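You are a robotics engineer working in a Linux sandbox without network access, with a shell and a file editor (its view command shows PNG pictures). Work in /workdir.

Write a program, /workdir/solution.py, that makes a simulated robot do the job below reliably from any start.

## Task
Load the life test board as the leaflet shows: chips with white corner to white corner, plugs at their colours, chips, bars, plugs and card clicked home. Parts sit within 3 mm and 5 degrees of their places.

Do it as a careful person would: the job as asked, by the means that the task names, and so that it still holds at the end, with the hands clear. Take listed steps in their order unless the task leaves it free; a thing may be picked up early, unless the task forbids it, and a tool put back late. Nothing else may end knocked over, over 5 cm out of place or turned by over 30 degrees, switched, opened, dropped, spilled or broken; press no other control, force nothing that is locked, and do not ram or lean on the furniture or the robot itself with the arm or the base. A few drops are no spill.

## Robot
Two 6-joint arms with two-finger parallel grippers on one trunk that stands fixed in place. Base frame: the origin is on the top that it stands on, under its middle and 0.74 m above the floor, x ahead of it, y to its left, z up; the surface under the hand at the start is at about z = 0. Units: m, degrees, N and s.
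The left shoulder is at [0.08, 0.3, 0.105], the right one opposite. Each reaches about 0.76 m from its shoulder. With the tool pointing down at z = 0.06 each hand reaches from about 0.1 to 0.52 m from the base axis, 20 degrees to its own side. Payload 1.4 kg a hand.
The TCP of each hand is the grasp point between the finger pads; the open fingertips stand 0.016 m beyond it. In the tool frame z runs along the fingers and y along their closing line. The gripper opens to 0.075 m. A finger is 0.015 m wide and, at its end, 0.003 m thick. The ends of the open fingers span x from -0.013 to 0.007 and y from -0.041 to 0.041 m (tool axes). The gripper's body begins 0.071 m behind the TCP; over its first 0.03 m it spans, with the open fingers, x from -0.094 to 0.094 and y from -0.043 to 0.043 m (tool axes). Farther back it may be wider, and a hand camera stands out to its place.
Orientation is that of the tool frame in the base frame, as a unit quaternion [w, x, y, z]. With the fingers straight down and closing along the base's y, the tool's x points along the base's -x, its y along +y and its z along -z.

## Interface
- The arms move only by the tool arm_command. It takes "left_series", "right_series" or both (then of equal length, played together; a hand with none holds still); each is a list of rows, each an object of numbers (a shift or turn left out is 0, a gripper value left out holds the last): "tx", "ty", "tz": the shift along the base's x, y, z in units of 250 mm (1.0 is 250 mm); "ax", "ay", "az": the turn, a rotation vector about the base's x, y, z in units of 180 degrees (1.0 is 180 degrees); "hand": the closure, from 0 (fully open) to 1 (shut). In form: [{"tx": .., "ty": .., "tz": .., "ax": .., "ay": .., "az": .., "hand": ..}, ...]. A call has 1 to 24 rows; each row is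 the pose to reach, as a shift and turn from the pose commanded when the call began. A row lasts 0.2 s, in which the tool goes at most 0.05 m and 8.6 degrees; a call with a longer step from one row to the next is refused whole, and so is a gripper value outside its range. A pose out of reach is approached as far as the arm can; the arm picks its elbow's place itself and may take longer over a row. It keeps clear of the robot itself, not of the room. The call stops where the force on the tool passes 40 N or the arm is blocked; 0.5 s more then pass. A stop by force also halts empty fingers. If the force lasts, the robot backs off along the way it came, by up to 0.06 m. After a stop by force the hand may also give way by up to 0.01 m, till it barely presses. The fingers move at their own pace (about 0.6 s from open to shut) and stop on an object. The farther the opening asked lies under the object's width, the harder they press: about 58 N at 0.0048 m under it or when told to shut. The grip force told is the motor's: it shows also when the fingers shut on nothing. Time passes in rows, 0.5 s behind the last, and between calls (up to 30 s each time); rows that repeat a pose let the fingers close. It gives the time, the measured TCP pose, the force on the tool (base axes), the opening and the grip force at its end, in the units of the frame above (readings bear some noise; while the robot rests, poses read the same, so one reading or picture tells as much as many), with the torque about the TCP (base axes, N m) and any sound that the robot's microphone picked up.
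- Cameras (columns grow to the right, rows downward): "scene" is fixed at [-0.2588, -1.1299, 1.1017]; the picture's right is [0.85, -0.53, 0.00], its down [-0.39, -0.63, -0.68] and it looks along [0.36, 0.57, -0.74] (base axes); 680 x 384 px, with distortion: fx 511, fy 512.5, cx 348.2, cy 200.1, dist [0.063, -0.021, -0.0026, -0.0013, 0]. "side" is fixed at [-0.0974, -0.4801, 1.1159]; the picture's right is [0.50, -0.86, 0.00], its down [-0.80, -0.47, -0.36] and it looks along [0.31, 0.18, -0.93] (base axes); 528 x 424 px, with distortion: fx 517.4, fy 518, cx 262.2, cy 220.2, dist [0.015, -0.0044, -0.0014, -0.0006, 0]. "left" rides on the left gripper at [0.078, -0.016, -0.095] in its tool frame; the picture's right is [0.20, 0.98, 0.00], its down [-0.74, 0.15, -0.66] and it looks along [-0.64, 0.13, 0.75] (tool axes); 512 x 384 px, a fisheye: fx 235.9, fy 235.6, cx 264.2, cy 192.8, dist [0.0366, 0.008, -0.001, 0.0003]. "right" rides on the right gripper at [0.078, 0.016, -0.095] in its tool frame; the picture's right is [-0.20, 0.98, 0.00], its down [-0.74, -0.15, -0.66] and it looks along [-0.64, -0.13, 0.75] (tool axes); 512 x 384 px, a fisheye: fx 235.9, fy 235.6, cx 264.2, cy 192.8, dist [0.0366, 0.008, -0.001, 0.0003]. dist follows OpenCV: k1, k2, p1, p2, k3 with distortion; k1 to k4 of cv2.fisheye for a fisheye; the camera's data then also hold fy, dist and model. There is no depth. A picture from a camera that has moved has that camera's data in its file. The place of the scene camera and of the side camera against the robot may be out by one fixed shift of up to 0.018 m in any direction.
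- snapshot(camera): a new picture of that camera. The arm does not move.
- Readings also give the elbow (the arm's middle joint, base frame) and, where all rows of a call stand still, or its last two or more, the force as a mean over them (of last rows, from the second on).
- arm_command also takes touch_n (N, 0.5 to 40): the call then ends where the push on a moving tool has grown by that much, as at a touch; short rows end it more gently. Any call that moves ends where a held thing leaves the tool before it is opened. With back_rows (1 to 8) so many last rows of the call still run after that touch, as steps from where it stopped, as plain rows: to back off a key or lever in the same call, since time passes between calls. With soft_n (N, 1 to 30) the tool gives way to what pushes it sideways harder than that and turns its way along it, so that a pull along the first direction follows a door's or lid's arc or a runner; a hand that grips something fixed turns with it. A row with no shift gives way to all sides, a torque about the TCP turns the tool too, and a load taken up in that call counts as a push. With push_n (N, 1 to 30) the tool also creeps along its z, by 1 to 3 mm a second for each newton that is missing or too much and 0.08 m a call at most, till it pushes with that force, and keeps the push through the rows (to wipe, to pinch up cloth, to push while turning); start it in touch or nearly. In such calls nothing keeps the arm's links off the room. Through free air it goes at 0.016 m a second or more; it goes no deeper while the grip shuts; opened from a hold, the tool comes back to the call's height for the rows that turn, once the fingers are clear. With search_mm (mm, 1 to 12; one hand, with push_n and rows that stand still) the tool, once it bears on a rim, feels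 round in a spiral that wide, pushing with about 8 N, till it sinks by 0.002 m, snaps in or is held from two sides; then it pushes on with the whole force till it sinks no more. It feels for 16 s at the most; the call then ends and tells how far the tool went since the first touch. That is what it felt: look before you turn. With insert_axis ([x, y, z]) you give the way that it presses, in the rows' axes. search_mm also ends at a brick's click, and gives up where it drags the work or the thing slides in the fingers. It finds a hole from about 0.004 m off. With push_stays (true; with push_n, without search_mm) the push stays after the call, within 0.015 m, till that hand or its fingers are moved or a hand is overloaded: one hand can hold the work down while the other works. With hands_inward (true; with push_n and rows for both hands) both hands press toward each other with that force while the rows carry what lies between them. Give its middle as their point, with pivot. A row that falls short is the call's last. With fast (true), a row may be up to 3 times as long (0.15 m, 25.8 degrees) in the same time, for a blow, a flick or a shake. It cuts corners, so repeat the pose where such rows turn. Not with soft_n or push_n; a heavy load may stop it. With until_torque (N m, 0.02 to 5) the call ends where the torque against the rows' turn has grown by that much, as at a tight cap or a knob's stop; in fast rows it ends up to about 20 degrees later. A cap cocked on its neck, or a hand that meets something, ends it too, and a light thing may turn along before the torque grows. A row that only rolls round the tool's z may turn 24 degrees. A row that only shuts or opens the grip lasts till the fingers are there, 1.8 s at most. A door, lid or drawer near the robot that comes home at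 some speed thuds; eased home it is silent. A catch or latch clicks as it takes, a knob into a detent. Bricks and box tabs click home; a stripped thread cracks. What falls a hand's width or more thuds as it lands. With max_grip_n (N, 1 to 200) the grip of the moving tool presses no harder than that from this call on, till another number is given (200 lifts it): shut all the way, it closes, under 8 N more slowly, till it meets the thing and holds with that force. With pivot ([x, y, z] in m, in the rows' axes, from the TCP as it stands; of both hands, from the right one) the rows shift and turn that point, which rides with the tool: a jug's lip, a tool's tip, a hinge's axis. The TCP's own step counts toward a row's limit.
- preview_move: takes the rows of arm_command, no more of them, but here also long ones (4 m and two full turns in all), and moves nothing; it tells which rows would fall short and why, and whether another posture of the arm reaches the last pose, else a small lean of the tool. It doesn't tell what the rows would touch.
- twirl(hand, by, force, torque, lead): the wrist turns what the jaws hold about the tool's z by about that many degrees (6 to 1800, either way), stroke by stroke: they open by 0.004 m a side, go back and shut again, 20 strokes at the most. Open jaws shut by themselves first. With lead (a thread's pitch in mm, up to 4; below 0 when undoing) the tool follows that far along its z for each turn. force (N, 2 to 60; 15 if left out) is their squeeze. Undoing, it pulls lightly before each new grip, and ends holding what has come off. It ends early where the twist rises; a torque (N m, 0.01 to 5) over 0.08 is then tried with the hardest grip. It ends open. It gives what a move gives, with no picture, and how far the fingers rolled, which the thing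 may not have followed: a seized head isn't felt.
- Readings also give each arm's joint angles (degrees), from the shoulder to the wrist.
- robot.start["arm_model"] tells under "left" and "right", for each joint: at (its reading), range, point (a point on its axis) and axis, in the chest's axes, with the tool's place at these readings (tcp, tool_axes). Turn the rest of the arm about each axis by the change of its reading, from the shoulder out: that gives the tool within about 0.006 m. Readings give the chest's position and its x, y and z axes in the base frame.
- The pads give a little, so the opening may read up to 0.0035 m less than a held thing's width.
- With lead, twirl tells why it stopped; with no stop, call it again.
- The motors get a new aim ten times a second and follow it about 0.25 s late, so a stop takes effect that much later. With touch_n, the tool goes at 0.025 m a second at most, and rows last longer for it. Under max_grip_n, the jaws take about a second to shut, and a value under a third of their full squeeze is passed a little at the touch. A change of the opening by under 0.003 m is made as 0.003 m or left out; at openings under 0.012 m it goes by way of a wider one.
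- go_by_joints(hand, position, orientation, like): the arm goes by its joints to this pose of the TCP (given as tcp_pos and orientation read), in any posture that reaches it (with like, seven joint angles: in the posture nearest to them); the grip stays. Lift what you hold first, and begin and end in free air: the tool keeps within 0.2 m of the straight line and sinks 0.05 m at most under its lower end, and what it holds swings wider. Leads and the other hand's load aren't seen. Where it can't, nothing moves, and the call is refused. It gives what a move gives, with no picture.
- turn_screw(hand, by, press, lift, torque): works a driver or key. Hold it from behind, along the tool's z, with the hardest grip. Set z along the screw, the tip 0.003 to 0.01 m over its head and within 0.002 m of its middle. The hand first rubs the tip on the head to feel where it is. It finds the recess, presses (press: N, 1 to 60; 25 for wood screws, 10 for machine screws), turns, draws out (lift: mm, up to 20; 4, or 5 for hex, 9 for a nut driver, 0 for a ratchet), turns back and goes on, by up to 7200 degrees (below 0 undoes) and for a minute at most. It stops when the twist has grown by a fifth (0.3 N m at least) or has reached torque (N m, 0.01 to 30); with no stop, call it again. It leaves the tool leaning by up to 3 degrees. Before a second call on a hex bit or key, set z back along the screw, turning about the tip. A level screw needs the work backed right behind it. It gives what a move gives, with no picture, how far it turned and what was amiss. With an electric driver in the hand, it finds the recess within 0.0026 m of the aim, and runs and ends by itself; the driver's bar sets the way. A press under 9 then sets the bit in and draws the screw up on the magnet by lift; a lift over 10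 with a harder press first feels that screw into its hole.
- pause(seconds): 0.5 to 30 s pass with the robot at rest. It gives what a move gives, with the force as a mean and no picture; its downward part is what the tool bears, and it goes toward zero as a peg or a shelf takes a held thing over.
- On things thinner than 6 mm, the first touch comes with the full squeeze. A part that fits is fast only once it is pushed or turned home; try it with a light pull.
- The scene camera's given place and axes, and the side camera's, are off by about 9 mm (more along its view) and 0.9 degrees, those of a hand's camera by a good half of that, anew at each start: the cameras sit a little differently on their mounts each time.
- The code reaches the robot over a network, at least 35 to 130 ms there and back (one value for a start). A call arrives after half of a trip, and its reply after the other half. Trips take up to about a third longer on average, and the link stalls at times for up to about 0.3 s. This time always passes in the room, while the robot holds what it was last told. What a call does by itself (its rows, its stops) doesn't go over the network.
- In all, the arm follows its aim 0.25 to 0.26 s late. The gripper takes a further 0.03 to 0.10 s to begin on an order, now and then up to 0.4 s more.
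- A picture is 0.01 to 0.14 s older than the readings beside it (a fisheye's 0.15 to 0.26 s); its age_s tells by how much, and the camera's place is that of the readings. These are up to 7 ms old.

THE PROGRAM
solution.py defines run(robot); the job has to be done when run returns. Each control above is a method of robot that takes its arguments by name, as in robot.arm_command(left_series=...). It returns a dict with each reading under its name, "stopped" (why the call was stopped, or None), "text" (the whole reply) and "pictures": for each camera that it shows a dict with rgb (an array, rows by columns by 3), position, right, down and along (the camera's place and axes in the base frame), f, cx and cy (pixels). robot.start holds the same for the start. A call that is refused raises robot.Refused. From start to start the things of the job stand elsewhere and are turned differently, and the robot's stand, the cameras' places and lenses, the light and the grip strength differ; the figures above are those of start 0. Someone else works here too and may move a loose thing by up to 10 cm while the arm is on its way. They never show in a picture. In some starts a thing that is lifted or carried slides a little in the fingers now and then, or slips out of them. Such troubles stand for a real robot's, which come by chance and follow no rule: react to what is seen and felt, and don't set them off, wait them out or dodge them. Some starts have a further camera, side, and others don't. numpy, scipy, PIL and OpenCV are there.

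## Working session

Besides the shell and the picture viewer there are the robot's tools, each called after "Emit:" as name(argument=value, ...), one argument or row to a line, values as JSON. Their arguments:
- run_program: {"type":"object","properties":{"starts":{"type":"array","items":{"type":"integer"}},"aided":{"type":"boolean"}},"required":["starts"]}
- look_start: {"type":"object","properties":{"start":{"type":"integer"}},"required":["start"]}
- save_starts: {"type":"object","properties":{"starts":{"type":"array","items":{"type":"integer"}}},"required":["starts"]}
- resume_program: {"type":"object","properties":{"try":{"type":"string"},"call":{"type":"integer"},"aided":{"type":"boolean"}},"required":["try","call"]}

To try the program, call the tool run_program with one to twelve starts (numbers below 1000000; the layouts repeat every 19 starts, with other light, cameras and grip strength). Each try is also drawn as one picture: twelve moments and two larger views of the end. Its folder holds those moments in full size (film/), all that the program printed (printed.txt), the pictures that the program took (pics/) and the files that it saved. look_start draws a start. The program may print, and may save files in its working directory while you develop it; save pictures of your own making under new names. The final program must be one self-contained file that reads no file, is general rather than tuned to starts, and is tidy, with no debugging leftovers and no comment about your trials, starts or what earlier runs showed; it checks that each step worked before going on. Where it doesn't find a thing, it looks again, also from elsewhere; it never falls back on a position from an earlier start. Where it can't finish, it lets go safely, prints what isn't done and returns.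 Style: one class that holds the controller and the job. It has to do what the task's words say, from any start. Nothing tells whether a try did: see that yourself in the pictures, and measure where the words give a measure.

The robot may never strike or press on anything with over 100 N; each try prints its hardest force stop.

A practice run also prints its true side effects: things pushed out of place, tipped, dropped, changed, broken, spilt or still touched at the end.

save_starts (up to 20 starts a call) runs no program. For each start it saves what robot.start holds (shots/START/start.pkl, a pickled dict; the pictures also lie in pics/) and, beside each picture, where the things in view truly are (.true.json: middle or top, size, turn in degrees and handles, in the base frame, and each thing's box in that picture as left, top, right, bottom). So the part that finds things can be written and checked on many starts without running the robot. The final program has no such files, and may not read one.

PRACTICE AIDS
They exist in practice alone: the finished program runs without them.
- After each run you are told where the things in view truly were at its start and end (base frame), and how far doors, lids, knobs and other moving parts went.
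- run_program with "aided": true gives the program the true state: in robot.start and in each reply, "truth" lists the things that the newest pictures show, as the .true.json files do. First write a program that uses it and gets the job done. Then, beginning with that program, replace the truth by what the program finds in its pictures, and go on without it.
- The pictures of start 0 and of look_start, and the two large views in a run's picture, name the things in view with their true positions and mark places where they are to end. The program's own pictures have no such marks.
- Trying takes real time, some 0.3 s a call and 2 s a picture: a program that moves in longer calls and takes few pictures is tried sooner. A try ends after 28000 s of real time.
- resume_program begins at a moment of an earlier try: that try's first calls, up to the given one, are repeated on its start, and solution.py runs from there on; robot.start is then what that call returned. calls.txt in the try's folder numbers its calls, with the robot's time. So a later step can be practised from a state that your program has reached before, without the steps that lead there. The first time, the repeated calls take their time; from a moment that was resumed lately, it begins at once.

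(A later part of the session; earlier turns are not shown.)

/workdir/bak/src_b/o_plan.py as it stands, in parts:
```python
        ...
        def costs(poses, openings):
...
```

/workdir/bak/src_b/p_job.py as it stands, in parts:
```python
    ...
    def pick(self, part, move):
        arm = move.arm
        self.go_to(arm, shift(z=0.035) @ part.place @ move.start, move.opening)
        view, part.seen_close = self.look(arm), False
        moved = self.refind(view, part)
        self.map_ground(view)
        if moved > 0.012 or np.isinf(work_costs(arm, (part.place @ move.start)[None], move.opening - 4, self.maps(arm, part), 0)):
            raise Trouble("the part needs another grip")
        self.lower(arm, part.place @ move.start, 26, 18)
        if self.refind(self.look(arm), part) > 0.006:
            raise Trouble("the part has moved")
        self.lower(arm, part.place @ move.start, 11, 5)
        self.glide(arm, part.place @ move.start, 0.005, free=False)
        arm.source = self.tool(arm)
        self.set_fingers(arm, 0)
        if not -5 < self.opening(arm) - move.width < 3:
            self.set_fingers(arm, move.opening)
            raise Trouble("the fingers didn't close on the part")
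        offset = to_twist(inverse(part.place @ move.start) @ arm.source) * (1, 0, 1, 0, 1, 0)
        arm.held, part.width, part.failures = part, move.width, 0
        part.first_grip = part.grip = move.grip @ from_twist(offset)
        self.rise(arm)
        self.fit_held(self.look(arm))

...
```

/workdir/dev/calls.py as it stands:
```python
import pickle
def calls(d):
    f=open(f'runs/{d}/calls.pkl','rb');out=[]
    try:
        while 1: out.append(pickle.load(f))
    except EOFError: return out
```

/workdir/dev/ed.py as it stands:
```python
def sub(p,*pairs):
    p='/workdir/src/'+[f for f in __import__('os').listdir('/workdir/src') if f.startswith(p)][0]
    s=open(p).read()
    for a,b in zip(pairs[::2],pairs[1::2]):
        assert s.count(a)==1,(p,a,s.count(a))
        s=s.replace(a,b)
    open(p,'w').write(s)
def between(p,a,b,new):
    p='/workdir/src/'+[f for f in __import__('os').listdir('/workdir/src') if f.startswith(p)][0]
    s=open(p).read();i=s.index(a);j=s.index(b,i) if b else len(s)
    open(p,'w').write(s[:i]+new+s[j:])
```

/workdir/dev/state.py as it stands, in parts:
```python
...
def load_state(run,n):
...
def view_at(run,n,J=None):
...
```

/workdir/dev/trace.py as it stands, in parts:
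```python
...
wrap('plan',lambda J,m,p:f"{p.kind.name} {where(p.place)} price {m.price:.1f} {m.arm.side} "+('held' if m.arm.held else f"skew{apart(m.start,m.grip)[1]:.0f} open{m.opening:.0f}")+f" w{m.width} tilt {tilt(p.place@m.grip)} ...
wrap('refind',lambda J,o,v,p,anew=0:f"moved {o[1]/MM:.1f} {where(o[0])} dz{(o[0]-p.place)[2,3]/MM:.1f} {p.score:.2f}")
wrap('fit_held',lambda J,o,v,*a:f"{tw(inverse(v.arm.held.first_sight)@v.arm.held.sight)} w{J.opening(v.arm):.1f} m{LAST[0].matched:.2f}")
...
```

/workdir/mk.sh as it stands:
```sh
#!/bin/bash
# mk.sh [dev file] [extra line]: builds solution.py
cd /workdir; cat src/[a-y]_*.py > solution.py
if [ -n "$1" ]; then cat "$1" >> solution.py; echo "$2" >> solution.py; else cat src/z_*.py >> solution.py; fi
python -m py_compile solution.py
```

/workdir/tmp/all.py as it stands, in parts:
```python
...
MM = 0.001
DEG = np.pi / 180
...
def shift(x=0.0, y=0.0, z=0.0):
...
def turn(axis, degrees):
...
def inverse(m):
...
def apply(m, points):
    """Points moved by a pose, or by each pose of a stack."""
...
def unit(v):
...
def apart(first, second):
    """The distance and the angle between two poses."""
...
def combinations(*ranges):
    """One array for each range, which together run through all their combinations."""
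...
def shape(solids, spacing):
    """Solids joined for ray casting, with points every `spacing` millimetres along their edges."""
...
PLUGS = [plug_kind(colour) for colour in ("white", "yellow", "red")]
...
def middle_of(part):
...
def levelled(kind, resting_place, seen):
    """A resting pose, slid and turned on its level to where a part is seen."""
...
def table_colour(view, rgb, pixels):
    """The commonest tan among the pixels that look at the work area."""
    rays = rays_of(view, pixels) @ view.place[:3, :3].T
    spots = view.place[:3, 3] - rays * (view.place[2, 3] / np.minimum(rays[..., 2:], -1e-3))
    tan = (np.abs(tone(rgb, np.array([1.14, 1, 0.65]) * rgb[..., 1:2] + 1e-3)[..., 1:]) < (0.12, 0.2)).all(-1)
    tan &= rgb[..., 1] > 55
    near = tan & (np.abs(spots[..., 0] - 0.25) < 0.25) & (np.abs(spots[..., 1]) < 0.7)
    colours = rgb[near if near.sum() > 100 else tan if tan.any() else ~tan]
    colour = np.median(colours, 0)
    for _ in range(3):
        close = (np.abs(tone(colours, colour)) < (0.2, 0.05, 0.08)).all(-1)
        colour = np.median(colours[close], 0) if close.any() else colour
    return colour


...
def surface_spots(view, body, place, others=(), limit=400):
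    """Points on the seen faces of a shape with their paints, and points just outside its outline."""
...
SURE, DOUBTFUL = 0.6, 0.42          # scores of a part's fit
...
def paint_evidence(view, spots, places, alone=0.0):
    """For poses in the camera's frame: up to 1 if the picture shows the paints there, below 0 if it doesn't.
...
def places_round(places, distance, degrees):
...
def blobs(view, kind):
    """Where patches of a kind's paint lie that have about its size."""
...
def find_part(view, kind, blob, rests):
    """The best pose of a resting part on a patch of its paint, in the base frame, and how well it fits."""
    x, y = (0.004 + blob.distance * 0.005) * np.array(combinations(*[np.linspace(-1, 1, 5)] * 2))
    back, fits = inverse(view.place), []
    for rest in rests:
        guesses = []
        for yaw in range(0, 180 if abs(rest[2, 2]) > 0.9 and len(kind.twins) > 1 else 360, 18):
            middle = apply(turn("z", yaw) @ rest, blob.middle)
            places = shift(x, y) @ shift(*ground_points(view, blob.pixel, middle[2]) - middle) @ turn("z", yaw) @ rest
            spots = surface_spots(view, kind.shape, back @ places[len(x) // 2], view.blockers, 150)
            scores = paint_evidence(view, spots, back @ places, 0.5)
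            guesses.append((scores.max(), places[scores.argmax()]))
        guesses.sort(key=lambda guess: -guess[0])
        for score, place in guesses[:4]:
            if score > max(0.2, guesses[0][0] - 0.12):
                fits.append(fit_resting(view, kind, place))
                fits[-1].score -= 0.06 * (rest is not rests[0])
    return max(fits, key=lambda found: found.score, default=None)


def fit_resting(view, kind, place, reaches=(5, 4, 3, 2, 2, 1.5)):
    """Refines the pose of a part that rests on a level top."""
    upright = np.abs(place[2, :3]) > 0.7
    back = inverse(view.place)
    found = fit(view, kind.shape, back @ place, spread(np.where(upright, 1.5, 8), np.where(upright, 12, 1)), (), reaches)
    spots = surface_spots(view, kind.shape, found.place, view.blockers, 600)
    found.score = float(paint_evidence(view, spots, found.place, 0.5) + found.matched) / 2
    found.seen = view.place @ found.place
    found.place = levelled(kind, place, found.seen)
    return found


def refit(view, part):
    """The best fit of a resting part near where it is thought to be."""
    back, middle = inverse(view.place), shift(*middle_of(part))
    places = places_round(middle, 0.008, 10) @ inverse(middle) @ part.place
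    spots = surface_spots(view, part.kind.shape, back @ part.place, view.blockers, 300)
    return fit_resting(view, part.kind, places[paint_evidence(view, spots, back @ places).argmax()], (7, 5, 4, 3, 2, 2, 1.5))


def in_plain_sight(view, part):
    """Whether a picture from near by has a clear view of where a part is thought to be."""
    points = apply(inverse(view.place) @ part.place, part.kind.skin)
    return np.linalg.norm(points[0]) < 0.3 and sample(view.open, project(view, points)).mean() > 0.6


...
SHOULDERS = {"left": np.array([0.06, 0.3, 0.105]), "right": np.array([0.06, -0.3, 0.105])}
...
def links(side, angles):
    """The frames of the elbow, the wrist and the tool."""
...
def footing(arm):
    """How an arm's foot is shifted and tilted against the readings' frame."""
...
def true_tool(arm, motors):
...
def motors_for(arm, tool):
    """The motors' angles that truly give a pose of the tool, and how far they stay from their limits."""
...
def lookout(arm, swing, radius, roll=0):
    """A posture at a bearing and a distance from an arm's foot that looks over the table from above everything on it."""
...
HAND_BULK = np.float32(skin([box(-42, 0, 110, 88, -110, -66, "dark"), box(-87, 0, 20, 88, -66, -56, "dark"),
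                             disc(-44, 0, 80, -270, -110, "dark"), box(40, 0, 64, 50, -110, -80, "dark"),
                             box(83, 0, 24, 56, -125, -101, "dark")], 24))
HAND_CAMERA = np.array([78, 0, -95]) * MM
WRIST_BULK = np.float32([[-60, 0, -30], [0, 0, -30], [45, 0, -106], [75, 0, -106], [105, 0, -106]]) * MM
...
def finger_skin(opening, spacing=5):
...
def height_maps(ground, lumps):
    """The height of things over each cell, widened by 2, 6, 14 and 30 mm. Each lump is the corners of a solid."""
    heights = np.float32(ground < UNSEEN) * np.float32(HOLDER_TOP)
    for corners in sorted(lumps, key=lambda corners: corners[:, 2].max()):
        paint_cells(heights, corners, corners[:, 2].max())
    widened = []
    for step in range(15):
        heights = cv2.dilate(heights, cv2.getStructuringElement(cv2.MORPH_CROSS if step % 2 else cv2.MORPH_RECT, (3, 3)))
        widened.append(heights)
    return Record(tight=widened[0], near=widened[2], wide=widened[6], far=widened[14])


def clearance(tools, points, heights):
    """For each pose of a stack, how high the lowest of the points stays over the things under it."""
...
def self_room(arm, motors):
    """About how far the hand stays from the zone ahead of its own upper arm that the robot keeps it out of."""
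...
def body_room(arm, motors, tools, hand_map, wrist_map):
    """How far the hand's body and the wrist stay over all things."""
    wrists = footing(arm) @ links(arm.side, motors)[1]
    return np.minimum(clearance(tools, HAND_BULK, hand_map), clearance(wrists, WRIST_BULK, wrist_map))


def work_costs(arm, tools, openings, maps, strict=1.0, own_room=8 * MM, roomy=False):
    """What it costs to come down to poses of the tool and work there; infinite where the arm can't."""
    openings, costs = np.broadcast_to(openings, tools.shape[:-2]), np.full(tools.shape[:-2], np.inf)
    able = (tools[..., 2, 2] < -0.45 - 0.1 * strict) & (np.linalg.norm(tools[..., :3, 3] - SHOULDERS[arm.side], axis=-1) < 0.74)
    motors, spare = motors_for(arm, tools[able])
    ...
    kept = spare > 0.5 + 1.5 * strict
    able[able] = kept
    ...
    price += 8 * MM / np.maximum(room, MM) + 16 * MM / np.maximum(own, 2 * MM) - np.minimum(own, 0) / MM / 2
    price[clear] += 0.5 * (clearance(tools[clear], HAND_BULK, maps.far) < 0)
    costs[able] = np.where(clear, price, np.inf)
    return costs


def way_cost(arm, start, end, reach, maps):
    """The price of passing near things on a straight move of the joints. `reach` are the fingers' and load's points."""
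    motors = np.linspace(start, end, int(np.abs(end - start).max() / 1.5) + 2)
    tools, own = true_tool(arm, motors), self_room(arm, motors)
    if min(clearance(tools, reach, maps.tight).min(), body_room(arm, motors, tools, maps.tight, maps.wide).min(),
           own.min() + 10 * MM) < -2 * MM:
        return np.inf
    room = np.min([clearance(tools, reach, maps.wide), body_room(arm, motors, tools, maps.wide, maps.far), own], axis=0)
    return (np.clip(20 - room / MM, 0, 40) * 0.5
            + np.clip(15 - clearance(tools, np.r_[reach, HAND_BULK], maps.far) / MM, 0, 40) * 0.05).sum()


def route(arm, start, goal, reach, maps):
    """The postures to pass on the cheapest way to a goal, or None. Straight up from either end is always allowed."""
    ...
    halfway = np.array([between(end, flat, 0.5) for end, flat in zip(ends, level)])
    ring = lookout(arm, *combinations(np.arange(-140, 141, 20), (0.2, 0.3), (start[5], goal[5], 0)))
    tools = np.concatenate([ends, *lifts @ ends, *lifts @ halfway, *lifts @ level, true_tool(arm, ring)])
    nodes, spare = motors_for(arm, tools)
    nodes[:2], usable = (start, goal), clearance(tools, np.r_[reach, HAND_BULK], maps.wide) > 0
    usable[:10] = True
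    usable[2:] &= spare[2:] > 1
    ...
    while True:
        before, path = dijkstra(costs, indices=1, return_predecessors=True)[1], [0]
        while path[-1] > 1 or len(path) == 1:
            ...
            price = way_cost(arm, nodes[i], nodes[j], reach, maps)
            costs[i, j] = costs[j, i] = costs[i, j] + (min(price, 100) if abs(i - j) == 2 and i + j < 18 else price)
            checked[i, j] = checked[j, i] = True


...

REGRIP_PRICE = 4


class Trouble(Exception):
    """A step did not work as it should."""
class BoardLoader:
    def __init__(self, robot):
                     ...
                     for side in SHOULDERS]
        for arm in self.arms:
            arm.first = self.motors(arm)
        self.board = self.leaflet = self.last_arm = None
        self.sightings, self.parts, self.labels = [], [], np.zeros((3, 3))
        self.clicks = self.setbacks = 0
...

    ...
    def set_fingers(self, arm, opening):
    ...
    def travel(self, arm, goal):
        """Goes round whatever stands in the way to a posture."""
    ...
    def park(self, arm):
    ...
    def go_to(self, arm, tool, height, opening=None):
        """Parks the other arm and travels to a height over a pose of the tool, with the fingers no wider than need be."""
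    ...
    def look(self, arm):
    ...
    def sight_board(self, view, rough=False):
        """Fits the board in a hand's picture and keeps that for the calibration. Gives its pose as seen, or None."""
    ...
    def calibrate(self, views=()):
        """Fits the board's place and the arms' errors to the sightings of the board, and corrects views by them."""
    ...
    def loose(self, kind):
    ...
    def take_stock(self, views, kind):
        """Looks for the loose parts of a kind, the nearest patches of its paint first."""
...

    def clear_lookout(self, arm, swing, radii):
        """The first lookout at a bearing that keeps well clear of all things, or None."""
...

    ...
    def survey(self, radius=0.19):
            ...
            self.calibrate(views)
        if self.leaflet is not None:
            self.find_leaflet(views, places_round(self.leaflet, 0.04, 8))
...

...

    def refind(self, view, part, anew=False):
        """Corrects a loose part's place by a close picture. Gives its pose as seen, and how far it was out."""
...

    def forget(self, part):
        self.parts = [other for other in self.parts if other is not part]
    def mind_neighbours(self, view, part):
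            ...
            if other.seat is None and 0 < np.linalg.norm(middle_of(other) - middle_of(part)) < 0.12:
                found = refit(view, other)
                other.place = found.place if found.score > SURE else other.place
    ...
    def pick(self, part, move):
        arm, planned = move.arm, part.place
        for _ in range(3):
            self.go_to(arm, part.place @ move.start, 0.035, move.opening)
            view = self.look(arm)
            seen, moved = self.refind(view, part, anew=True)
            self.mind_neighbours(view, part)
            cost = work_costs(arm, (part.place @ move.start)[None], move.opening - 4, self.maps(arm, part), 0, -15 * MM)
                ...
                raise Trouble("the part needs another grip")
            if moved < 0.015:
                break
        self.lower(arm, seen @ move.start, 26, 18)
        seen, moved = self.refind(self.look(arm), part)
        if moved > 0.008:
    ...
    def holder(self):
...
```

View /workdir/tmp/o.png

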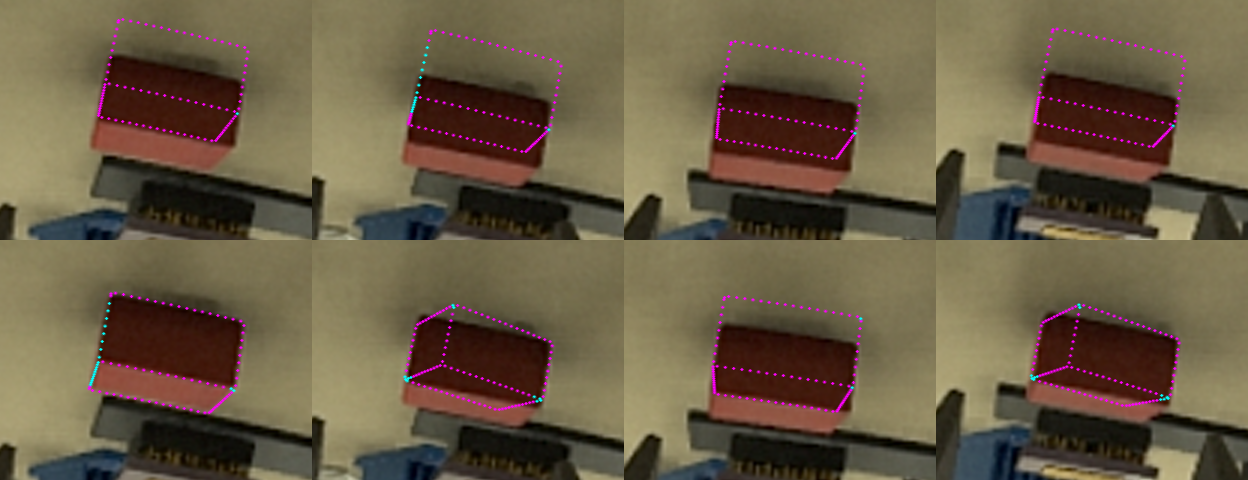

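```bash
cd /workdir && python - <<'E'
exec(open('dev/ed.py').read())
between('e_','def refit(','def in_plain_sight','''def refit(view, kind, place):
    """The best fit of a resting part near where it is thought to be, for a camera that may be higher or lower than told."""
    back, middle = inverse(view.place), shift(*apply(place, kind.shape.middle))
    heights = np.array([0, -4, 4, -8, 8])[:, None]
    places = shift(z=heights * MM) @ places_round(middle, 0.008, 10) @ inverse(middle) @ place
    scores = paint_evidence(view, surface_spots(view, kind.shape, back @ place, view.blockers, 300), back @ places)
    best = np.unravel_index((scores - 0.008 * np.abs(heights)).argmax(), scores.shape)
    return fit_resting(view, kind, places[best], (7, 5, 4, 3, 2, 2, 1.5))


''')
sub('e_','''    found.seen = view.place @ found.place
    found.place = levelled(kind, place, found.seen)
    return found
''','''    found.seen, found.rest = view.place @ found.place, place
    return found
''','''                fits[-1].score -= 0.06 * (rest is not rests[0])
''','''                fits[-1].score -= 0.06 * (rest is not rests[0])
''')
sub('e_','found.seen, found.rest = view.place @ found.place, place','found.seen = view.place @ found.place\n    found.place = levelled(kind, rest, found.seen)',
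 'def fit_resting(view, kind, place, reaches=(5, 4, 3, 2, 2, 1.5)):\n    """Refines the pose of a part that rests on a level top."""','def fit_resting(view, kind, rest, place, reaches=(5, 4, 3, 2, 2, 1.5)):\n    """Refines the pose of a part that rests on a level top."""',
 'fits.append(fit_resting(view, kind, place))','fits.append(fit_resting(view, kind, rest, place))',
 'def refit(view, kind, place):','def refit(view, part, place):','back, middle = inverse(view.place), shift(*apply(place, kind.shape.middle))','kind, back, middle = part.kind, inverse(view.place), shift(*apply(place, part.kind.shape.middle))',
 'return fit_resting(view, kind, places[best], (7','return fit_resting(view, kind, part.place, places[best], (7')
between('p_','    def refind(','    def forget','''    def refind(self, view, part, seen=None):
        """Corrects a loose part's place by a close picture. Gives its pose as seen, and how far it was out."""
        kind, place = part.kind, part.place if seen is None else seen
        fits = [fit_resting(view, kind, part.place, place), refit(view, part, place)]
        fits[0].score += 0.06
        fits[1].score += 0.03
        fits += [find_part(view, kind, blob, kind.rests) for blob in blobs(view, kind)
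                 if seen is None and np.linalg.norm(blob.spot - middle_of(part)) < 0.03]
        found = max(filter(None, fits), key=lambda found: found.score)
        if found.score < DOUBTFUL:
            self.forget(part)
            self.take_stock([view], kind)
            raise Trouble("the part isn't where it was")
        moves = np.linalg.norm(apply(found.seen @ kind.twins, kind.skin) - apply(place, kind.skin), axis=-1).max(1)
        part.place, part.score = found.place @ kind.twins[moves.argmin()], found.score
        return found.seen @ kind.twins[moves.argmin()], moves.min()

''')
sub('p_','found = refit(view, other)','found = refit(view, other, other.place)','self.refind(view, part, anew=True)','self.refind(view, part)','self.refind(self.look(arm), part)','self.refind(self.look(arm), part, seen)',
 '''        for _ in range(3):
            self.go_to(arm, part.place @ move.start''','''        for _ in range(3):
            self.go_to(arm, seen @ move.start''','arm, planned = move.arm, part.place','arm, planned, seen = move.arm, part.place, part.place',
 '''            view = self.look(arm)
            seen, moved = self.refind(view, part)
''','''            view, aimed = self.look(arm), seen
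            seen = self.refind(view, part)[0]
''','if moved < 0.015:','if apart(aimed, seen)[0] < 0.015:')
# maps and margins
sub('g_','''widened by 2, 6, 14 and 30 mm.''','''widened by 2, 6, 14, 30 and 50 mm.''','for step in range(15):','for step in range(25):','far=widened[14])','far=widened[14], remote=widened[24])',
 '''    wrists = footing(arm) @ links(arm.side, motors)[1]
    return np.minimum(clearance(tools, HAND_BULK, hand_map), clearance(wrists, WRIST_BULK, wrist_map))
''','''    elbows, wrists, _ = footing(arm) @ np.array(links(arm.side, motors))
    return np.min([clearance(tools, HAND_BULK, hand_map), clearance(wrists, WRIST_BULK, wrist_map),
                   clearance(elbows, FOREARM_BULK, wrist_map)], axis=0)
''','''How far the hand's body and the wrist stay over''','''How far the hand's body, the wrist and the forearm stay over''',
 'HAND_CAMERA = ','FOREARM_BULK = np.float32([[x, 0, 10] for x in range(40, 250, 40)]) * MM\nHAND_CAMERA = ',
 '''    price[clear] += 0.5 * (clearance(tools[clear], HAND_BULK, maps.far) < 0)
''','''    price[clear] += (3 if roomy else 0.7) * (body_room(arm, motors[clear], tools[clear], maps.far, maps.remote) < 0)
''')
between('g_','    tools, own = true_tool(arm, motors), self_room','def route','''    tools, own = true_tool(arm, motors), self_room(arm, motors)
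    close = np.minimum(body_room(arm, motors, tools, maps.tight, maps.wide), own + 10 * MM) < -2 * MM
    if clearance(tools, reach, maps.tight).min() < -2 * MM or close[close.argmin():].any():
        return np.inf
    room = np.min([clearance(tools, reach, maps.wide), body_room(arm, motors, tools, maps.wide, maps.far), own], axis=0)
    far = np.minimum(clearance(tools, reach, maps.far), body_room(arm, motors, tools, maps.far, maps.remote))
    return (100 * close + 0.5 * np.clip(20 - room / MM, 0, 40) + 0.05 * np.clip(15 - far / MM, 0, 40)).sum()


''')
sub('g_','''`reach` are the fingers' and load's points."""''','''`reach` are the fingers' and load's points.

    An arm that starts too close to something may move away from it.
    """''','''            costs[i, j] = costs[j, i] = costs[i, j] + (min(price, 100) if abs(i - j) == 2 and i + j < 18 else price)
            checked[i, j] = checked[j, i] = True''','''            costs[i, j] += min(price, 100) if abs(i - j) == 2 and i + j < 18 else price
            checked[i, j] = True''','dijkstra(costs, indices=1,','dijkstra(costs.T, indices=1,')
between('n_','    def clear_lookout','        if self.leaflet is not None:','''    def first_clear(self, arm, postures):
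        """The first of some postures that keeps well clear of all things, or None."""
        maps, tools = self.maps(arm, parked=False), true_tool(arm, postures)
        room = np.minimum(body_room(arm, postures, tools, maps.far, maps.far), clearance(tools, finger_skin(75), maps.far))
        return next(iter(postures[room > 0]), None)

    def tour(self, arm, stops):
        """Pictures from a row of stops, of which each is a choice of postures."""
        views = []
        self.set_fingers(arm, 75)
        for postures in stops:
            motors = self.first_clear(arm, postures)
            if motors is not None:
                with suppress(Trouble):
                    self.travel(arm, motors)
                    views.append(self.look(arm))
        return views

    def sweep(self, arm, radius):
        """Pictures of the board with the wrist turned this way and that, and then from all round an arm's foot."""
        x, y = self.board[:2, 3] - SHOULDERS[arm.side][:2]
        radii = np.clip(np.hypot(x, y) - 0.1, 0.19, 0.35) - np.array([0, 0.05, 0.1])
        stops = [lookout(arm, np.arctan2(y, x) / DEG, radii) + (0, 0, 0, 0, lean, roll) for lean, roll in STUDY_TURNS]
        swings = np.arange(-100, 100, 32) * np.sign(SHOULDERS[arm.side][1])
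        views = self.tour(arm, stops + [lookout(arm, swing, radius - np.array([0, 0.03])) for swing in swings])
        parking = self.first_clear(arm, lookout(arm, self.motors(arm)[0], np.array([0.35, 0.31, 0.26])))
        arm.parking = self.motors(arm) if parking is None else parking
        return views

    def survey(self, radius=0.19):
        """Looks all round, calibrates the arms by the board, lists the loose parts and finds where to park."""
        views = [view for arm in self.arms for view in self.sweep(arm, radius)]
        known = list(self.sightings)
        for rough in (True, False):
            self.sightings = list(known)
            for view in views:
                self.sight_board(view, rough)
            self.calibrate(views)
''')
sub('n_','''        for arm in self.arms:
            parking = self.clear_lookout(arm, self.motors(arm)[0], (0.35, 0.31, 0.26))
            arm.parking = self.motors(arm) if parking is None else parking
''','')
sub('m_','REGRIP_PRICE = 4\n','REGRIP_PRICE = 4\nSTUDY_TURNS = ((25, 50), (0, 30), (-25, -50), (0, -30))     # of the last two joints\n')
s=open('dev/trace.py').read().replace("lambda J,o,v,p,anew=0:","lambda J,o,v,p,s=0:");open('dev/trace.py','w').write(s)
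E
cat > tmp/u7.py <<'E'
exec(open('pre.py').read());exec(open('dev/state.py').read())
J=load_state('018_start22',44);arm=J.arms[0]
for lean,roll in ((25,50),(25,-50),(0,30),(0,0),(-25,50)):
    m=lookout(arm,-70,0.35)+(0,0,0,0,lean,roll);c=true_tool(arm,m)@arm.mount
    p=apply(inverse(c),J.board[:3,3]);print(lean,roll,c[:3,3],unit(p),np.linalg.norm(p))
for run,ns in (('018_start22',(249,255,259)),('018_start22',(290,294))):
  J=load_state(run,ns[0]);p=J.loose(PLUGS[2])[0];seen=None
  for n in ns:
    J,arm,v=view_at(run,n,J);seen,m=J.refind(v,p,seen if n in(259,294) else None);print(n,m,p.score,seen[:3,3])
J=load_state('018_start22',373);t=time.time();arm=J.holder();a,g=J.args
reach=np.r_[finger_skin(25),apply(inverse(arm.held.grip),arm.held.kind.skin)]
print(route(arm,J.motors(arm),g,reach,J.maps(arm,arm.held,parked=False)),time.time()-t)
E
python tmp/u7.py
```

```text
25 50 [0.212 0.017 0.218] [0.523 0.07  0.849] 0.42809920453593553
25 -50 [ 0.062 -0.053  0.297] [-0.42   0.166  0.892] 0.4562517765882262
0 30 [0.206 0.041 0.245] [0.045 0.234 0.971] 0.4624276853885677
0 0 [0.146 0.029 0.244] [-0.244  0.202  0.949] 0.4609249738073484
-25 50 [0.267 0.04  0.287] [-0.007  0.382  0.924] 0.4850724592426563
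249 0.0026792474301057163 0.5808762188429957 [ 0.191 -0.12   0.009]
255 0.021975032687527703 0.8108755623875186 [ 0.172 -0.117  0.016]
259 0.002520213385345462 0.8145014191456381 [ 0.174 -0.117  0.015]
290 0.009169133254982989 0.7653111379235595 [ 0.171 -0.104  0.015]
294 0.0027949663976267274 0.7813287806702749 [ 0.171 -0.106  0.015]
None 4.95549750328064
```

```bash
cd /workdir && cat > tmp/u7.py <<'E'
exec(open('pre.py').read());exec(open('dev/state.py').read())
J=load_state('018_start22',373);t=time.time();arm=J.holder();a,g=J.args
reach=np.r_[finger_skin(25),apply(inverse(arm.held.grip),arm.held.kind.skin)]
maps=J.maps(arm,arm.held,parked=False)
for m in (J.motors(arm),g):
  for h in (0,.02,.04,.07,.1):
    T=shift(z=h)@true_tool(arm,m[None]);mm,sp=motors_for(arm,T);e,w,_=links(arm.side,mm)
    print(mm.round(),sp.round(),T[0,:3,3],[round(x[0]/MM) for x in (clearance(T,reach,maps.tight),clearance(T,HAND_BULK,maps.tight),clearance(w,WRIST_BULK,maps.wide),clearance(e,FOREARM_BULK,maps.wide),self_room(arm,mm))])
print(np.round(arm.barred))
E
python tmp/u7.py
```

```text
[[112. -10. 137.  69. 123. -66.]] [19.] [ 0.106 -0.123  0.079] [62, 68, 71, 226, 32]
[[112. -12. 134.  74. 123. -66.]] [14.] [ 0.106 -0.123  0.099] [82, 88, 91, 243, 34]
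[[112. -13. 130.  79. 123. -66.]] [9.] [ 0.106 -0.123  0.119] [102, 108, 111, 261, 38]
[[112. -14. 124.  87. 123. -66.]] [1.] [ 0.106 -0.123  0.149] [132, 138, 141, 288, 45]
[[112. -14. 118.  93. 123. -66.]] [-5.] [ 0.106 -0.123  0.179] [162, 168, 171, 315, 53]
[[ 58. -19. 153.  -2.  64. -20.]] [22.] [ 0.155 -0.01   0.055] [25, 32, 164, 196, 31]
[[ 58. -22. 150.   4.  64. -20.]] [25.] [ 0.155 -0.01   0.075] [45, 52, 184, 212, 32]
[[ 58. -24. 146.  10.  64. -20.]] [29.] [ 0.155 -0.01   0.095] [65, 72, 204, 228, 38]
[[ 58. -26. 140.  18.  64. -20.]] [35.] [ 0.155 -0.01   0.125] [95, 102, 234, 255, 49]
[[ 58. -27. 133.  25.  64. -21.]] [42.] [ 0.155 -0.01   0.155] [125, 132, 264, 282, 62]
[[114. -10. 144.  65. 122. -64.]
 [114. -10. 144.  65. 122. -64.]]
```

```bash
cd /workdir && cat >> tmp/u7.py <<'E'
print(J.motors(J.arms[0]).round(),J.arms[0].parking.round())
s=J.motors(arm)
for sw in (60,80,100,120):
    r=lookout(arm,sw,0.2,s[5]);T=true_tool(arm,r[None])
    mm=np.linspace(s,r,12);TT=true_tool(arm,mm);e,w,_=links(arm.side,mm)
    print(r.round(),round(clearance(T,np.r_[reach,HAND_BULK],maps.wide)[0]/MM),way_cost(arm,s,r,reach,maps),[round(x.min()/MM) for x in (clearance(TT,reach,maps.tight),clearance(TT,HAND_BULK,maps.tight),clearance(w,WRIST_BULK,maps.wide),clearance(e,FOREARM_BULK,maps.wide),self_room(arm,mm))],way_cost(arm,r,g,reach,maps))
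E
python tmp/u7.py | tail -5
```

```text
[92. 30. 59. 84. 87.  2.] [92. 29. 59. 84. 88.  3.]
[ 67.  -9. 106.  84.  90. -61.] 125 inf [62, 44, -150, 226, 32] 0.0
[ 86. -10. 107.  84.  90. -61.] 64 inf [62, 6, -150, 226, 32] 174.32678775311143
[106. -11. 108.  84.  90. -61.] -175 inf [62, 68, -184, 226, 32] inf
[127. -12. 108.  84.  90. -61.] 121 inf [62, 68, -256, 226, 32] inf
```

```bash
cd /workdir && python - <<'E'
exec(open('dev/ed.py').read())
sub('g_','''    ring = lookout(arm, *combinations(np.arange(-140, 141, 20), (0.2, 0.3), (start[5], goal[5], 0)))
    tools = np.concatenate([ends, *lifts @ ends, *lifts @ halfway, *lifts @ level, true_tool(arm, ring)])
''','''    ring = lookout(arm, *combinations(np.arange(-140, 141, 20), (0.2, 0.3), (start[5], goal[5], 0)))
    foot = shift(*SHOULDERS[arm.side])
    swung = foot @ turn("z", np.arange(-50, 51, 20))[:, None] @ inverse(foot) @ lifts[1] @ ends
    tools = np.concatenate([ends, *lifts @ ends, *lifts @ halfway, *lifts @ level, *swung, true_tool(arm, ring)])
''')
E
sed -i '/^print(J.motors(J.arms/,$d' tmp/u7.py; cat >> tmp/u7.py <<'E'
t=time.time();print(route(arm,J.motors(arm),g,reach,maps).round(),time.time()-t)
E
python tmp/u7.py | tail -5; ./mk.sh dev/trace.py
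```

```text
[[ 58. -24. 146.  10.  64. -20.]] [29.] [ 0.155 -0.01   0.095] [65, 72, 204, 228, 38]
[[ 58. -26. 140.  18.  64. -20.]] [35.] [ 0.155 -0.01   0.125] [95, 102, 234, 255, 49]
[[ 58. -27. 133.  25.  64. -21.]] [42.] [ 0.155 -0.01   0.155] [125, 132, 264, 282, 62]
[[114. -10. 144.  65. 122. -64.]
 [114. -10. 144.  65. 122. -64.]]Traceback (most recent call last):
  File "/workdir/tmp/u7.py", line 10, in <module>
    t=time.time();print(route(arm,J.motors(arm),g,reach,maps).round(),time.time()-t)
                        ^^^^^^^^^^^^^^^^^^^^^^^^^^^^^^^^^^^^^^^^^^^
AttributeError: 'NoneType' object has no attribute 'round'
```

```bash
cd /workdir && sed -i '$d' tmp/u7.py; cat >> tmp/u7.py <<'E'
s=J.motors(arm)
for sw in (110,100,90,80,70,60):
    m=s.copy();m[0]=sw;mm=m[None];T=true_tool(arm,mm);e,w,_=links(arm.side,mm)
    print(sw,(apply(w[0],WRIST_BULK)/MM).round().tolist(),[round(x[0]/MM) for x in (clearance(T,reach,maps.tight),clearance(T,HAND_BULK,maps.tight),clearance(w,WRIST_BULK,maps.wide))])
C=calls('018_start22')
for n in range(346,372):
    if C[n][0]=='arm_command' and 'right_series' in C[n][1] and len(C[n][1]['right_series'])>8: print(n,C[n][2]['right_joint angles'])
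E
python tmp/u7.py | tail -12
```

```text
[[ 58. -26. 140.  18.  64. -20.]] [35.] [ 0.155 -0.01   0.125] [95, 102, 234, 255, 49]
[[ 58. -27. 133.  25.  64. -21.]] [42.] [ 0.155 -0.01   0.155] [125, 132, 264, 282, 62]
[[114. -10. 144.  65. 122. -64.]
 [114. -10. 144.  65. 122. -64.]]
110 [[12.0, -168.0, 252.0], [-7.0, -115.0, 234.0], [-15.0, -95.0, 148.0], [-24.0, -68.0, 140.0], [-34.0, -41.0, 131.0]] [62, 69, 71]
100 [[36.0, -162.0, 252.0], [26.0, -106.0, 234.0], [22.0, -85.0, 148.0], [17.0, -57.0, 140.0], [12.0, -28.0, 131.0]] [62, 69, -67]
90 [[60.0, -160.0, 252.0], [60.0, -103.0, 234.0], [60.0, -82.0, 148.0], [60.0, -53.0, 140.0], [60.0, -24.0, 131.0]] [62, 69, 71]
80 [[84.0, -162.0, 252.0], [94.0, -106.0, 234.0], [98.0, -85.0, 148.0], [103.0, -57.0, 140.0], [108.0, -28.0, 131.0]] [45, 69, 131]
70 [[108.0, -168.0, 252.0], [127.0, -115.0, 234.0], [135.0, -95.0, 148.0], [144.0, -68.0, 140.0], [154.0, -41.0, 131.0]] [45, 70, 131]
60 [[130.0, -179.0, 252.0], [159.0, -129.0, 234.0], [169.0, -111.0, 148.0], [184.0, -86.0, 140.0], [198.0, -61.0, 131.0]] [37, 70, 131]
349 [23.3, -5.2, 0.0, 101.4, 83.5, 89.8, -63.3]
350 [113.6, -10.5, 0.0, 142.4, 66.0, 121.0, -64.9]
```

```bash
cd /workdir && python - <<'E'
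exec(open('dev/ed.py').read())
sub('g_','''(0.2, 0.3), (start[5], goal[5], 0)))
    foot = shift(*SHOULDERS[arm.side])
    swung = foot @ turn("z", np.arange(-50, 51, 20))[:, None] @ inverse(foot) @ lifts[1] @ ends
''','''(0.12, 0.2, 0.3), (start[5], goal[5], 0)))
''','*swung, ','')
E
sed -i '/^s=J.motors(arm)/,$d' tmp/u7.py; cat >> tmp/u7.py <<'E'
t=time.time();print(route(arm,J.motors(arm),g,reach,maps).round(),time.time()-t)
E
python tmp/u7.py | tail -5; ./mk.sh dev/trace.py
```

```text
 [114. -10. 144.  65. 122. -64.]]
[[142. -30. 119.  84.  90. -55.]
 [ 90. -27. 118.  84.  90. -58.]
 [ 58. -26. 140.  18.  64. -20.]
 [ 58. -19. 153.  -2.  64. -20.]] 1.7984390258789062
```

Emit:
run_program(
  starts=[38,41,43,45,48,49],
)

```text
start 38: the program ran to its end; ended at 911 s after 800 calls; force stops 0; side effects: none; picture: runs/019_start38/film.png
truly, at the start (base frame, m): heat sink middle [0.345, 0.092, 0.013], turned -12.0 degrees; heat sink middle [0.1, 0.072, 0.013], turned 66.0 degrees; heat sink middle [0.438, -0.177, 0.013], turned 173.0 degrees; ceramic chip middle [0.219, 0.037, 0.017], turned -92.0 degrees; clamp bar middle [0.289, -0.646, 0.006], turned -89.0 degrees; red load plug middle [0.17, -0.757, 0.007], turned 131.0 degrees; ceramic chip middle [0.216, -0.038, 0.017], turned -92.0 degrees; clamp bar middle [0.275, -0.682, 0.006], turned -90.0 degrees; yellow load plug middle [0.121, -0.496, 0.007], turned -147.0 degrees; ceramic chip middle [0.213, -0.113, 0.017], turned -92.0 degrees; clamp bar middle [0.248, -0.774, 0.006], turned -112.0 degrees; white load plug middle [0.091, -0.583, 0.007], turned 52.0 degrees; pattern card middle [0.318, -0.57, 0.032], turned -85.0 degrees; board leaflet middle [0.56, -0.46, 0.133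], turned -82.0 degrees; card block middle [0.318, -0.569, 0.007], turned -85.0 degrees; chip stand middle [0.216, -0.038, 0.006], turned -92.0 degrees
truly, at the end (base frame, m): heat sink middle [0.256, -0.269, 0.045], turned -90.0 degrees; heat sink middle [0.255, -0.35, 0.045], turned 90.0 degrees; heat sink middle [0.256, -0.43, 0.045], turned 90.0 degrees; ceramic chip middle [0.256, -0.43, 0.028], turned -91.0 degrees; clamp bar middle [0.256, -0.27, 0.064], turned -90.0 degrees; red load plug middle [0.189, -0.27, 0.032], turned 90.0 degrees; ceramic chip middle [0.256, -0.27, 0.028], turned -90.0 degrees; clamp bar middle [0.256, -0.35, 0.064], turned -90.0 degrees; yellow load plug middle [0.189, -0.35, 0.032], turned -90.0 degrees; ceramic chip middle [0.256, -0.35, 0.028], turned -90.0 degrees; clamp bar middle [0.256, -0.43, 0.064], turned -90.0 degrees; white load plug middle [0.189, -0.43, 0.032], turned 90.0 degrees; pattern card middle [0.256, -0.483, 0.046], turned -90.0 degrees; plug carrier middle [0.18, -0.635, 0.005], turned -90.0 degrees; card block middle [0.318, -0.569, 0.007], turned -85.0 degrees

start 41: the program ran to its end; ended at 947 s after 810 calls; force stops 0; side effects: none; picture: runs/019_start41/film.png
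truly, at the start (base frame, m): heat sink middle [0.337, -0.102, 0.013], turned -110.0 degrees; heat sink middle [0.332, 0.045, 0.013], turned 11.0 degrees; heat sink middle [0.125, 0.062, 0.013], turned -80.0 degrees; ceramic chip middle [0.235, 0.065, 0.017], turned -90.0 degrees; clamp bar middle [0.27, -0.631, 0.006], turned -103.0 degrees; red load plug middle [0.305, -0.693, 0.007], turned 58.0 degrees; ceramic chip middle [0.235, -0.01, 0.017], turned -90.0 degrees; clamp bar middle [0.382, -0.688, 0.006], turned 123.0 degrees; yellow load plug middle [0.1, -0.5, 0.007], turned -3.0 degrees; ceramic chip middle [0.236, -0.085, 0.017], turned -90.0 degrees; clamp bar middle [0.243, -0.772, 0.006], turned 104.0 degrees; white load plug middle [0.177, -0.607, 0.018], turned -84.0 degrees; pattern card middle [0.257, -0.568, 0.032], turned -82.0 degrees; board leaflet middle [0.566, -0.328, 0.133], turned -78.0 degrees; card block middle [0.257, -0.567, 0.007], turned -82.0 degrees; chip stand middle [0.235, -0.01, 0.006], turned -90.0 degrees
truly, at the end (base frame, m): heat sink middle [0.255, -0.27, 0.045], turned 90.0 degrees; heat sink middle [0.255, -0.431, 0.045], turned -90.0 degrees; heat sink middle [0.256, -0.351, 0.045], turned -90.0 degrees; ceramic chip middle [0.256, -0.35, 0.028], turned -90.0 degrees; clamp bar middle [0.256, -0.35, 0.064], turned -90.0 degrees; red load plug middle [0.189, -0.27, 0.032], turned 90.0 degrees; ceramic chip middle [0.256, -0.27, 0.028], turned -90.0 degrees; clamp bar middle [0.256, -0.43, 0.064], turned -90.0 degrees; yellow load plug middle [0.189, -0.35, 0.032], turned 89.0 degrees; ceramic chip middle [0.256, -0.43, 0.028], turned -90.0 degrees; clamp bar middle [0.256, -0.27, 0.064], turned -90.0 degrees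; white load plug middle [0.189, -0.43, 0.032], turned -90.0 degrees; pattern card middle [0.256, -0.482, 0.046], turned -90.0 degrees; plug carrier middle [0.177, -0.607, 0.005], turned -84.0 degrees; card block middle [0.257, -0.566, 0.007], turned -82.0 degrees

start 43: the program ran to its end; ended at 1460 s after 1203 calls; force stops 0; side effects: none; picture: runs/019_start43/film.png
truly, at the start (base frame, m): heat sink middle [0.049, 0.087, 0.013], turned -150.0 degrees; heat sink middle [0.077, -0.143, 0.013], turned -113.0 degrees; heat sink middle [0.453, 0.211, 0.013], turned 146.0 degrees; ceramic chip middle [0.185, -0.082, 0.017], turned 33.0 degrees; clamp bar middle [0.54, 0.508, 0.006], turned 32.0 degrees; red load plug middle [0.67, 0.279, 0.007], turned -143.0 degrees; ceramic chip middle [0.248, -0.041, 0.017], turned 33.0 degrees; clamp bar middle [0.549, 0.584, 0.006], turned 38.0 degrees; yellow load plug middle [0.581, 0.323, 0.007], turned 118.0 degrees; ceramic chip middle [0.311, 0.0, 0.017], turned 33.0 degrees; clamp bar middle [0.633, 0.58, 0.006], turned 56.0 degrees; white load plug middle [0.664, 0.356, 0.007], turned -149.0 degrees; pattern card middle [0.494, 0.444, 0.032], turned 67.0 degrees; card block middle [0.493, 0.443, 0.007], turned 67.0 degrees; plug carrier middle [0.605, 0.435, 0.005], turned 45.0 degrees; chip stand middle [0.248, -0.041, 0.006], turned 33.0 degrees
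truly, at the end (base frame, m): heat sink middle [0.406, 0.344, 0.045], turned -135.0 degrees; heat sink middle [0.35, 0.287, 0.045], turned 45.0 degrees; heat sink middle [0.293, 0.231, 0.045], turned 45.0 degrees; clamp bar middle [0.349, 0.287, 0.064], turned 45.0 degrees; red load plug middle [0.34, 0.183, 0.032], turned 45.0 degrees; clamp bar middle [0.406, 0.344, 0.064], turned -135.0 degrees; yellow load plug middle [0.397, 0.239, 0.032], turned -135.0 degrees; clamp bar middle [0.293, 0.231, 0.064], turned 45.0 degrees; white load plug middle [0.454, 0.296, 0.032], turned 45.0 degrees; pattern card middle [0.444, 0.382, 0.046], turned 44.0 degrees; card block middle [0.494, 0.441, 0.007], turned 66.0 degrees; board leaflet middle [0.221, 0.589, 0.133], turned 24.0 degrees; plug carrier middle [0.605, 0.435, 0.005], turned 45.0 degrees

start 45: the program ran to its end; ended at 1231 s after 1007 calls; force stops 0; side effects: none; picture: runs/019_start45/film.png
truly, at the start (base frame, m): heat sink middle [0.205, 0.159, 0.013], turned -116.0 degrees; heat sink middle [0.385, -0.303, 0.013], turned -175.0 degrees; heat sink middle [0.368, -0.108, 0.013], turned -59.0 degrees; ceramic chip middle [0.239, 0.025, 0.017], turned -99.0 degrees; clamp bar middle [0.365, -0.665, 0.006], turned -178.0 degrees; red load plug middle [0.307, -0.679, 0.007], turned -175.0 degrees; ceramic chip middle [0.228, -0.049, 0.017], turned -99.0 degrees; clamp bar middle [0.25, -0.586, 0.006], turned 53.0 degrees; yellow load plug middle [0.086, -0.566, 0.018], turned -88.0 degrees; ceramic chip middle [0.217, -0.123, 0.017], turned -99.0 degrees; clamp bar middle [0.251, -0.678, 0.006], turned -172.0 degrees; white load plug middle [0.037, -0.587, 0.007], turned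 174.0 degrees; pattern card middle [0.381, -0.533, 0.032], turned -107.0 degrees; board leaflet middle [0.562, -0.448, 0.133], turned -83.0 degrees; card block middle [0.382, -0.532, 0.007], turned -107.0 degrees; chip stand middle [0.228, -0.049, 0.006], turned -99.0 degrees
truly, at the end (base frame, m): heat sink middle [0.256, -0.351, 0.045], turned -90.0 degrees; heat sink middle [0.256, -0.27, 0.045], turned -90.0 degrees; heat sink middle [0.256, -0.43, 0.045], turned -90.0 degrees; clamp bar middle [0.256, -0.27, 0.064], turned -90.0 degrees; red load plug middle [0.307, -0.679, 0.007], turned -175.0 degrees; clamp bar middle [0.256, -0.43, 0.064], turned 90.0 degrees; yellow load plug middle [0.189, -0.35, 0.039], turned 92.0 degrees; clamp bar middle [0.256, -0.35, 0.064], turned -90.0 degrees; white load plug middle [0.189, -0.43, 0.032], turned -90.0 degrees; pattern card middle [0.381, -0.533, 0.032], turned -107.0 degrees; plug carrier middle [0.088, -0.619, 0.005], turned -88.0 degrees; card block middle [0.382, -0.532, 0.007], turned -107.0 degrees
Not done: 1 x yellow plug
Not done: 1 x red plug
Not done: 1 x pattern card

start 48: the program ran to its end; ended at 1477 s after 1596 calls; force stops 0; side effects: none; picture: runs/019_start48/film.png
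truly, at the start (base frame, m): heat sink middle [0.102, 0.028, 0.013], turned -7.0 degrees; heat sink middle [0.389, -0.129, 0.013], turned -67.0 degrees; heat sink middle [0.293, 0.095, 0.013], turned 103.0 degrees; ceramic chip middle [0.185, 0.18, 0.017], turned -90.0 degrees; clamp bar middle [0.271, -0.473, 0.006], turned -85.0 degrees; red load plug middle [0.027, -0.485, 0.007], turned -33.0 degrees; ceramic chip middle [0.185, 0.105, 0.017], turned -90.0 degrees; clamp bar middle [0.329, -0.55, 0.006], turned -117.0 degrees; yellow load plug middle [0.139, -0.358, 0.007], turned -36.0 degrees; ceramic chip middle [0.185, 0.03, 0.017], turned -90.0 degrees; clamp bar middle [0.241, -0.651, 0.006], turned -168.0 degrees; white load plug middle [0.107, -0.549, 0.007], turned 111.0 degrees; pattern card middle [0.321, -0.383, 0.032], turned -81.0 degrees; card block middle [0.32, -0.382, 0.007], turned -81.0 degrees; board leaflet middle [0.563, -0.221, 0.133], turned -93.0 degrees; chip stand middle [0.185, 0.105, 0.006], turned -90.0 degrees
truly, at the end (base frame, m): heat sink middle [0.256, -0.2, 0.045], turned -90.0 degrees; heat sink middle [0.255, -0.12, 0.045], turned -90.0 degrees; heat sink middle [0.255, -0.28, 0.045], turned 90.0 degrees; clamp bar middle [0.256, -0.12, 0.064], turned -90.0 degrees; red load plug middle [0.027, -0.485, 0.007], turned -33.0 degrees; clamp bar middle [0.256, -0.28, 0.064], turned -90.0 degrees; yellow load plug middle [0.139, -0.358, 0.007], turned -36.0 degrees; clamp bar middle [0.256, -0.2, 0.064], turned -90.0 degrees; white load plug middle [0.189, -0.28, 0.032], turned -90.0 degrees; pattern card middle [0.321, -0.383, 0.032], turned -81.0 degrees; plug carrier middle [0.18, -0.485, 0.005], turned -90.0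 degrees; card block middle [0.32, -0.382, 0.007], turned -81.0 degrees
Not done: 1 x yellow plug
Not done: 1 x red plug
Not done: 1 x pattern card

start 49: the program ran to its end; ended at 742 s after 619 calls; force stops 0; side effects: none; picture: runs/019_start49/film.png
truly, at the start (base frame, m): heat sink middle [0.264, 0.476, 0.013], turned -95.0 degrees; heat sink middle [0.321, 0.673, 0.013], turned -119.0 degrees; heat sink middle [0.35, 0.358, 0.013], turned 3.0 degrees; ceramic chip middle [0.107, 0.595, 0.017], turned -80.0 degrees; clamp bar middle [0.214, -0.087, 0.006], turned -85.0 degrees; red load plug middle [0.013, -0.16, 0.007], turned -78.0 degrees; ceramic chip middle [0.12, 0.521, 0.017], turned -80.0 degrees; clamp bar middle [0.3, -0.166, 0.006], turned -99.0 degrees; yellow load plug middle [0.05, 0.138, 0.007], turned -96.0 degrees; ceramic chip middle [0.132, 0.447, 0.017], turned -80.0 degrees; clamp bar middle [0.248, -0.265, 0.006], turned -47.0 degrees; white load plug middle [0.057, -0.088, 0.007], turned 32.0 degrees; pattern card middle [0.255, 0.003, 0.032], turned -72.0 degrees; board leaflet middle [0.525, 0.198, 0.133], turned -80.0 degrees; card block middle [0.255, 0.005, 0.007], turned -72.0 degrees; plug carrier middle [0.13, -0.085, 0.005], turned -90.0 degrees
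truly, at the end (base frame, m): heat sink middle [0.205, 0.12, 0.045], turned -90.0 degrees; heat sink middle [0.205, 0.199, 0.045], turned 90.0 degrees; heat sink middle [0.349, 0.359, 0.013], turned 3.0 degrees; ceramic chip middle [0.206, 0.28, 0.028], turned -90.0 degrees; clamp bar middle [0.214, -0.087, 0.006], turned -85.0 degrees; red load plug middle [0.013, -0.16, 0.007], turned -78.0 degrees; ceramic chip middle [0.206, 0.2, 0.028], turned -90.0 degrees; clamp bar middle [0.3, -0.166, 0.006], turned -99.0 degrees; yellow load plug middle [0.05, 0.138, 0.007], turned -96.0 degrees; ceramic chip middle [0.206, 0.12, 0.028], turned -90.0 degrees; clamp bar middle [0.248, -0.265, 0.006], turned -47.0 degrees; white load plug middle [0.057, -0.088, 0.007], turned 32.0 degrees; pattern card middle [0.255, 0.003, 0.032], turned -72.0 degrees; chip stand middle [0.12, 0.521, 0.006], turned -80.0 degrees
Not done: 1 x heat sink
Not done: 3 x clamp bar
Not done: 1 x white plug
Not done: 1 x yellow plug
Not done: 1 x red plug
Not done: 1 x pattern card
```

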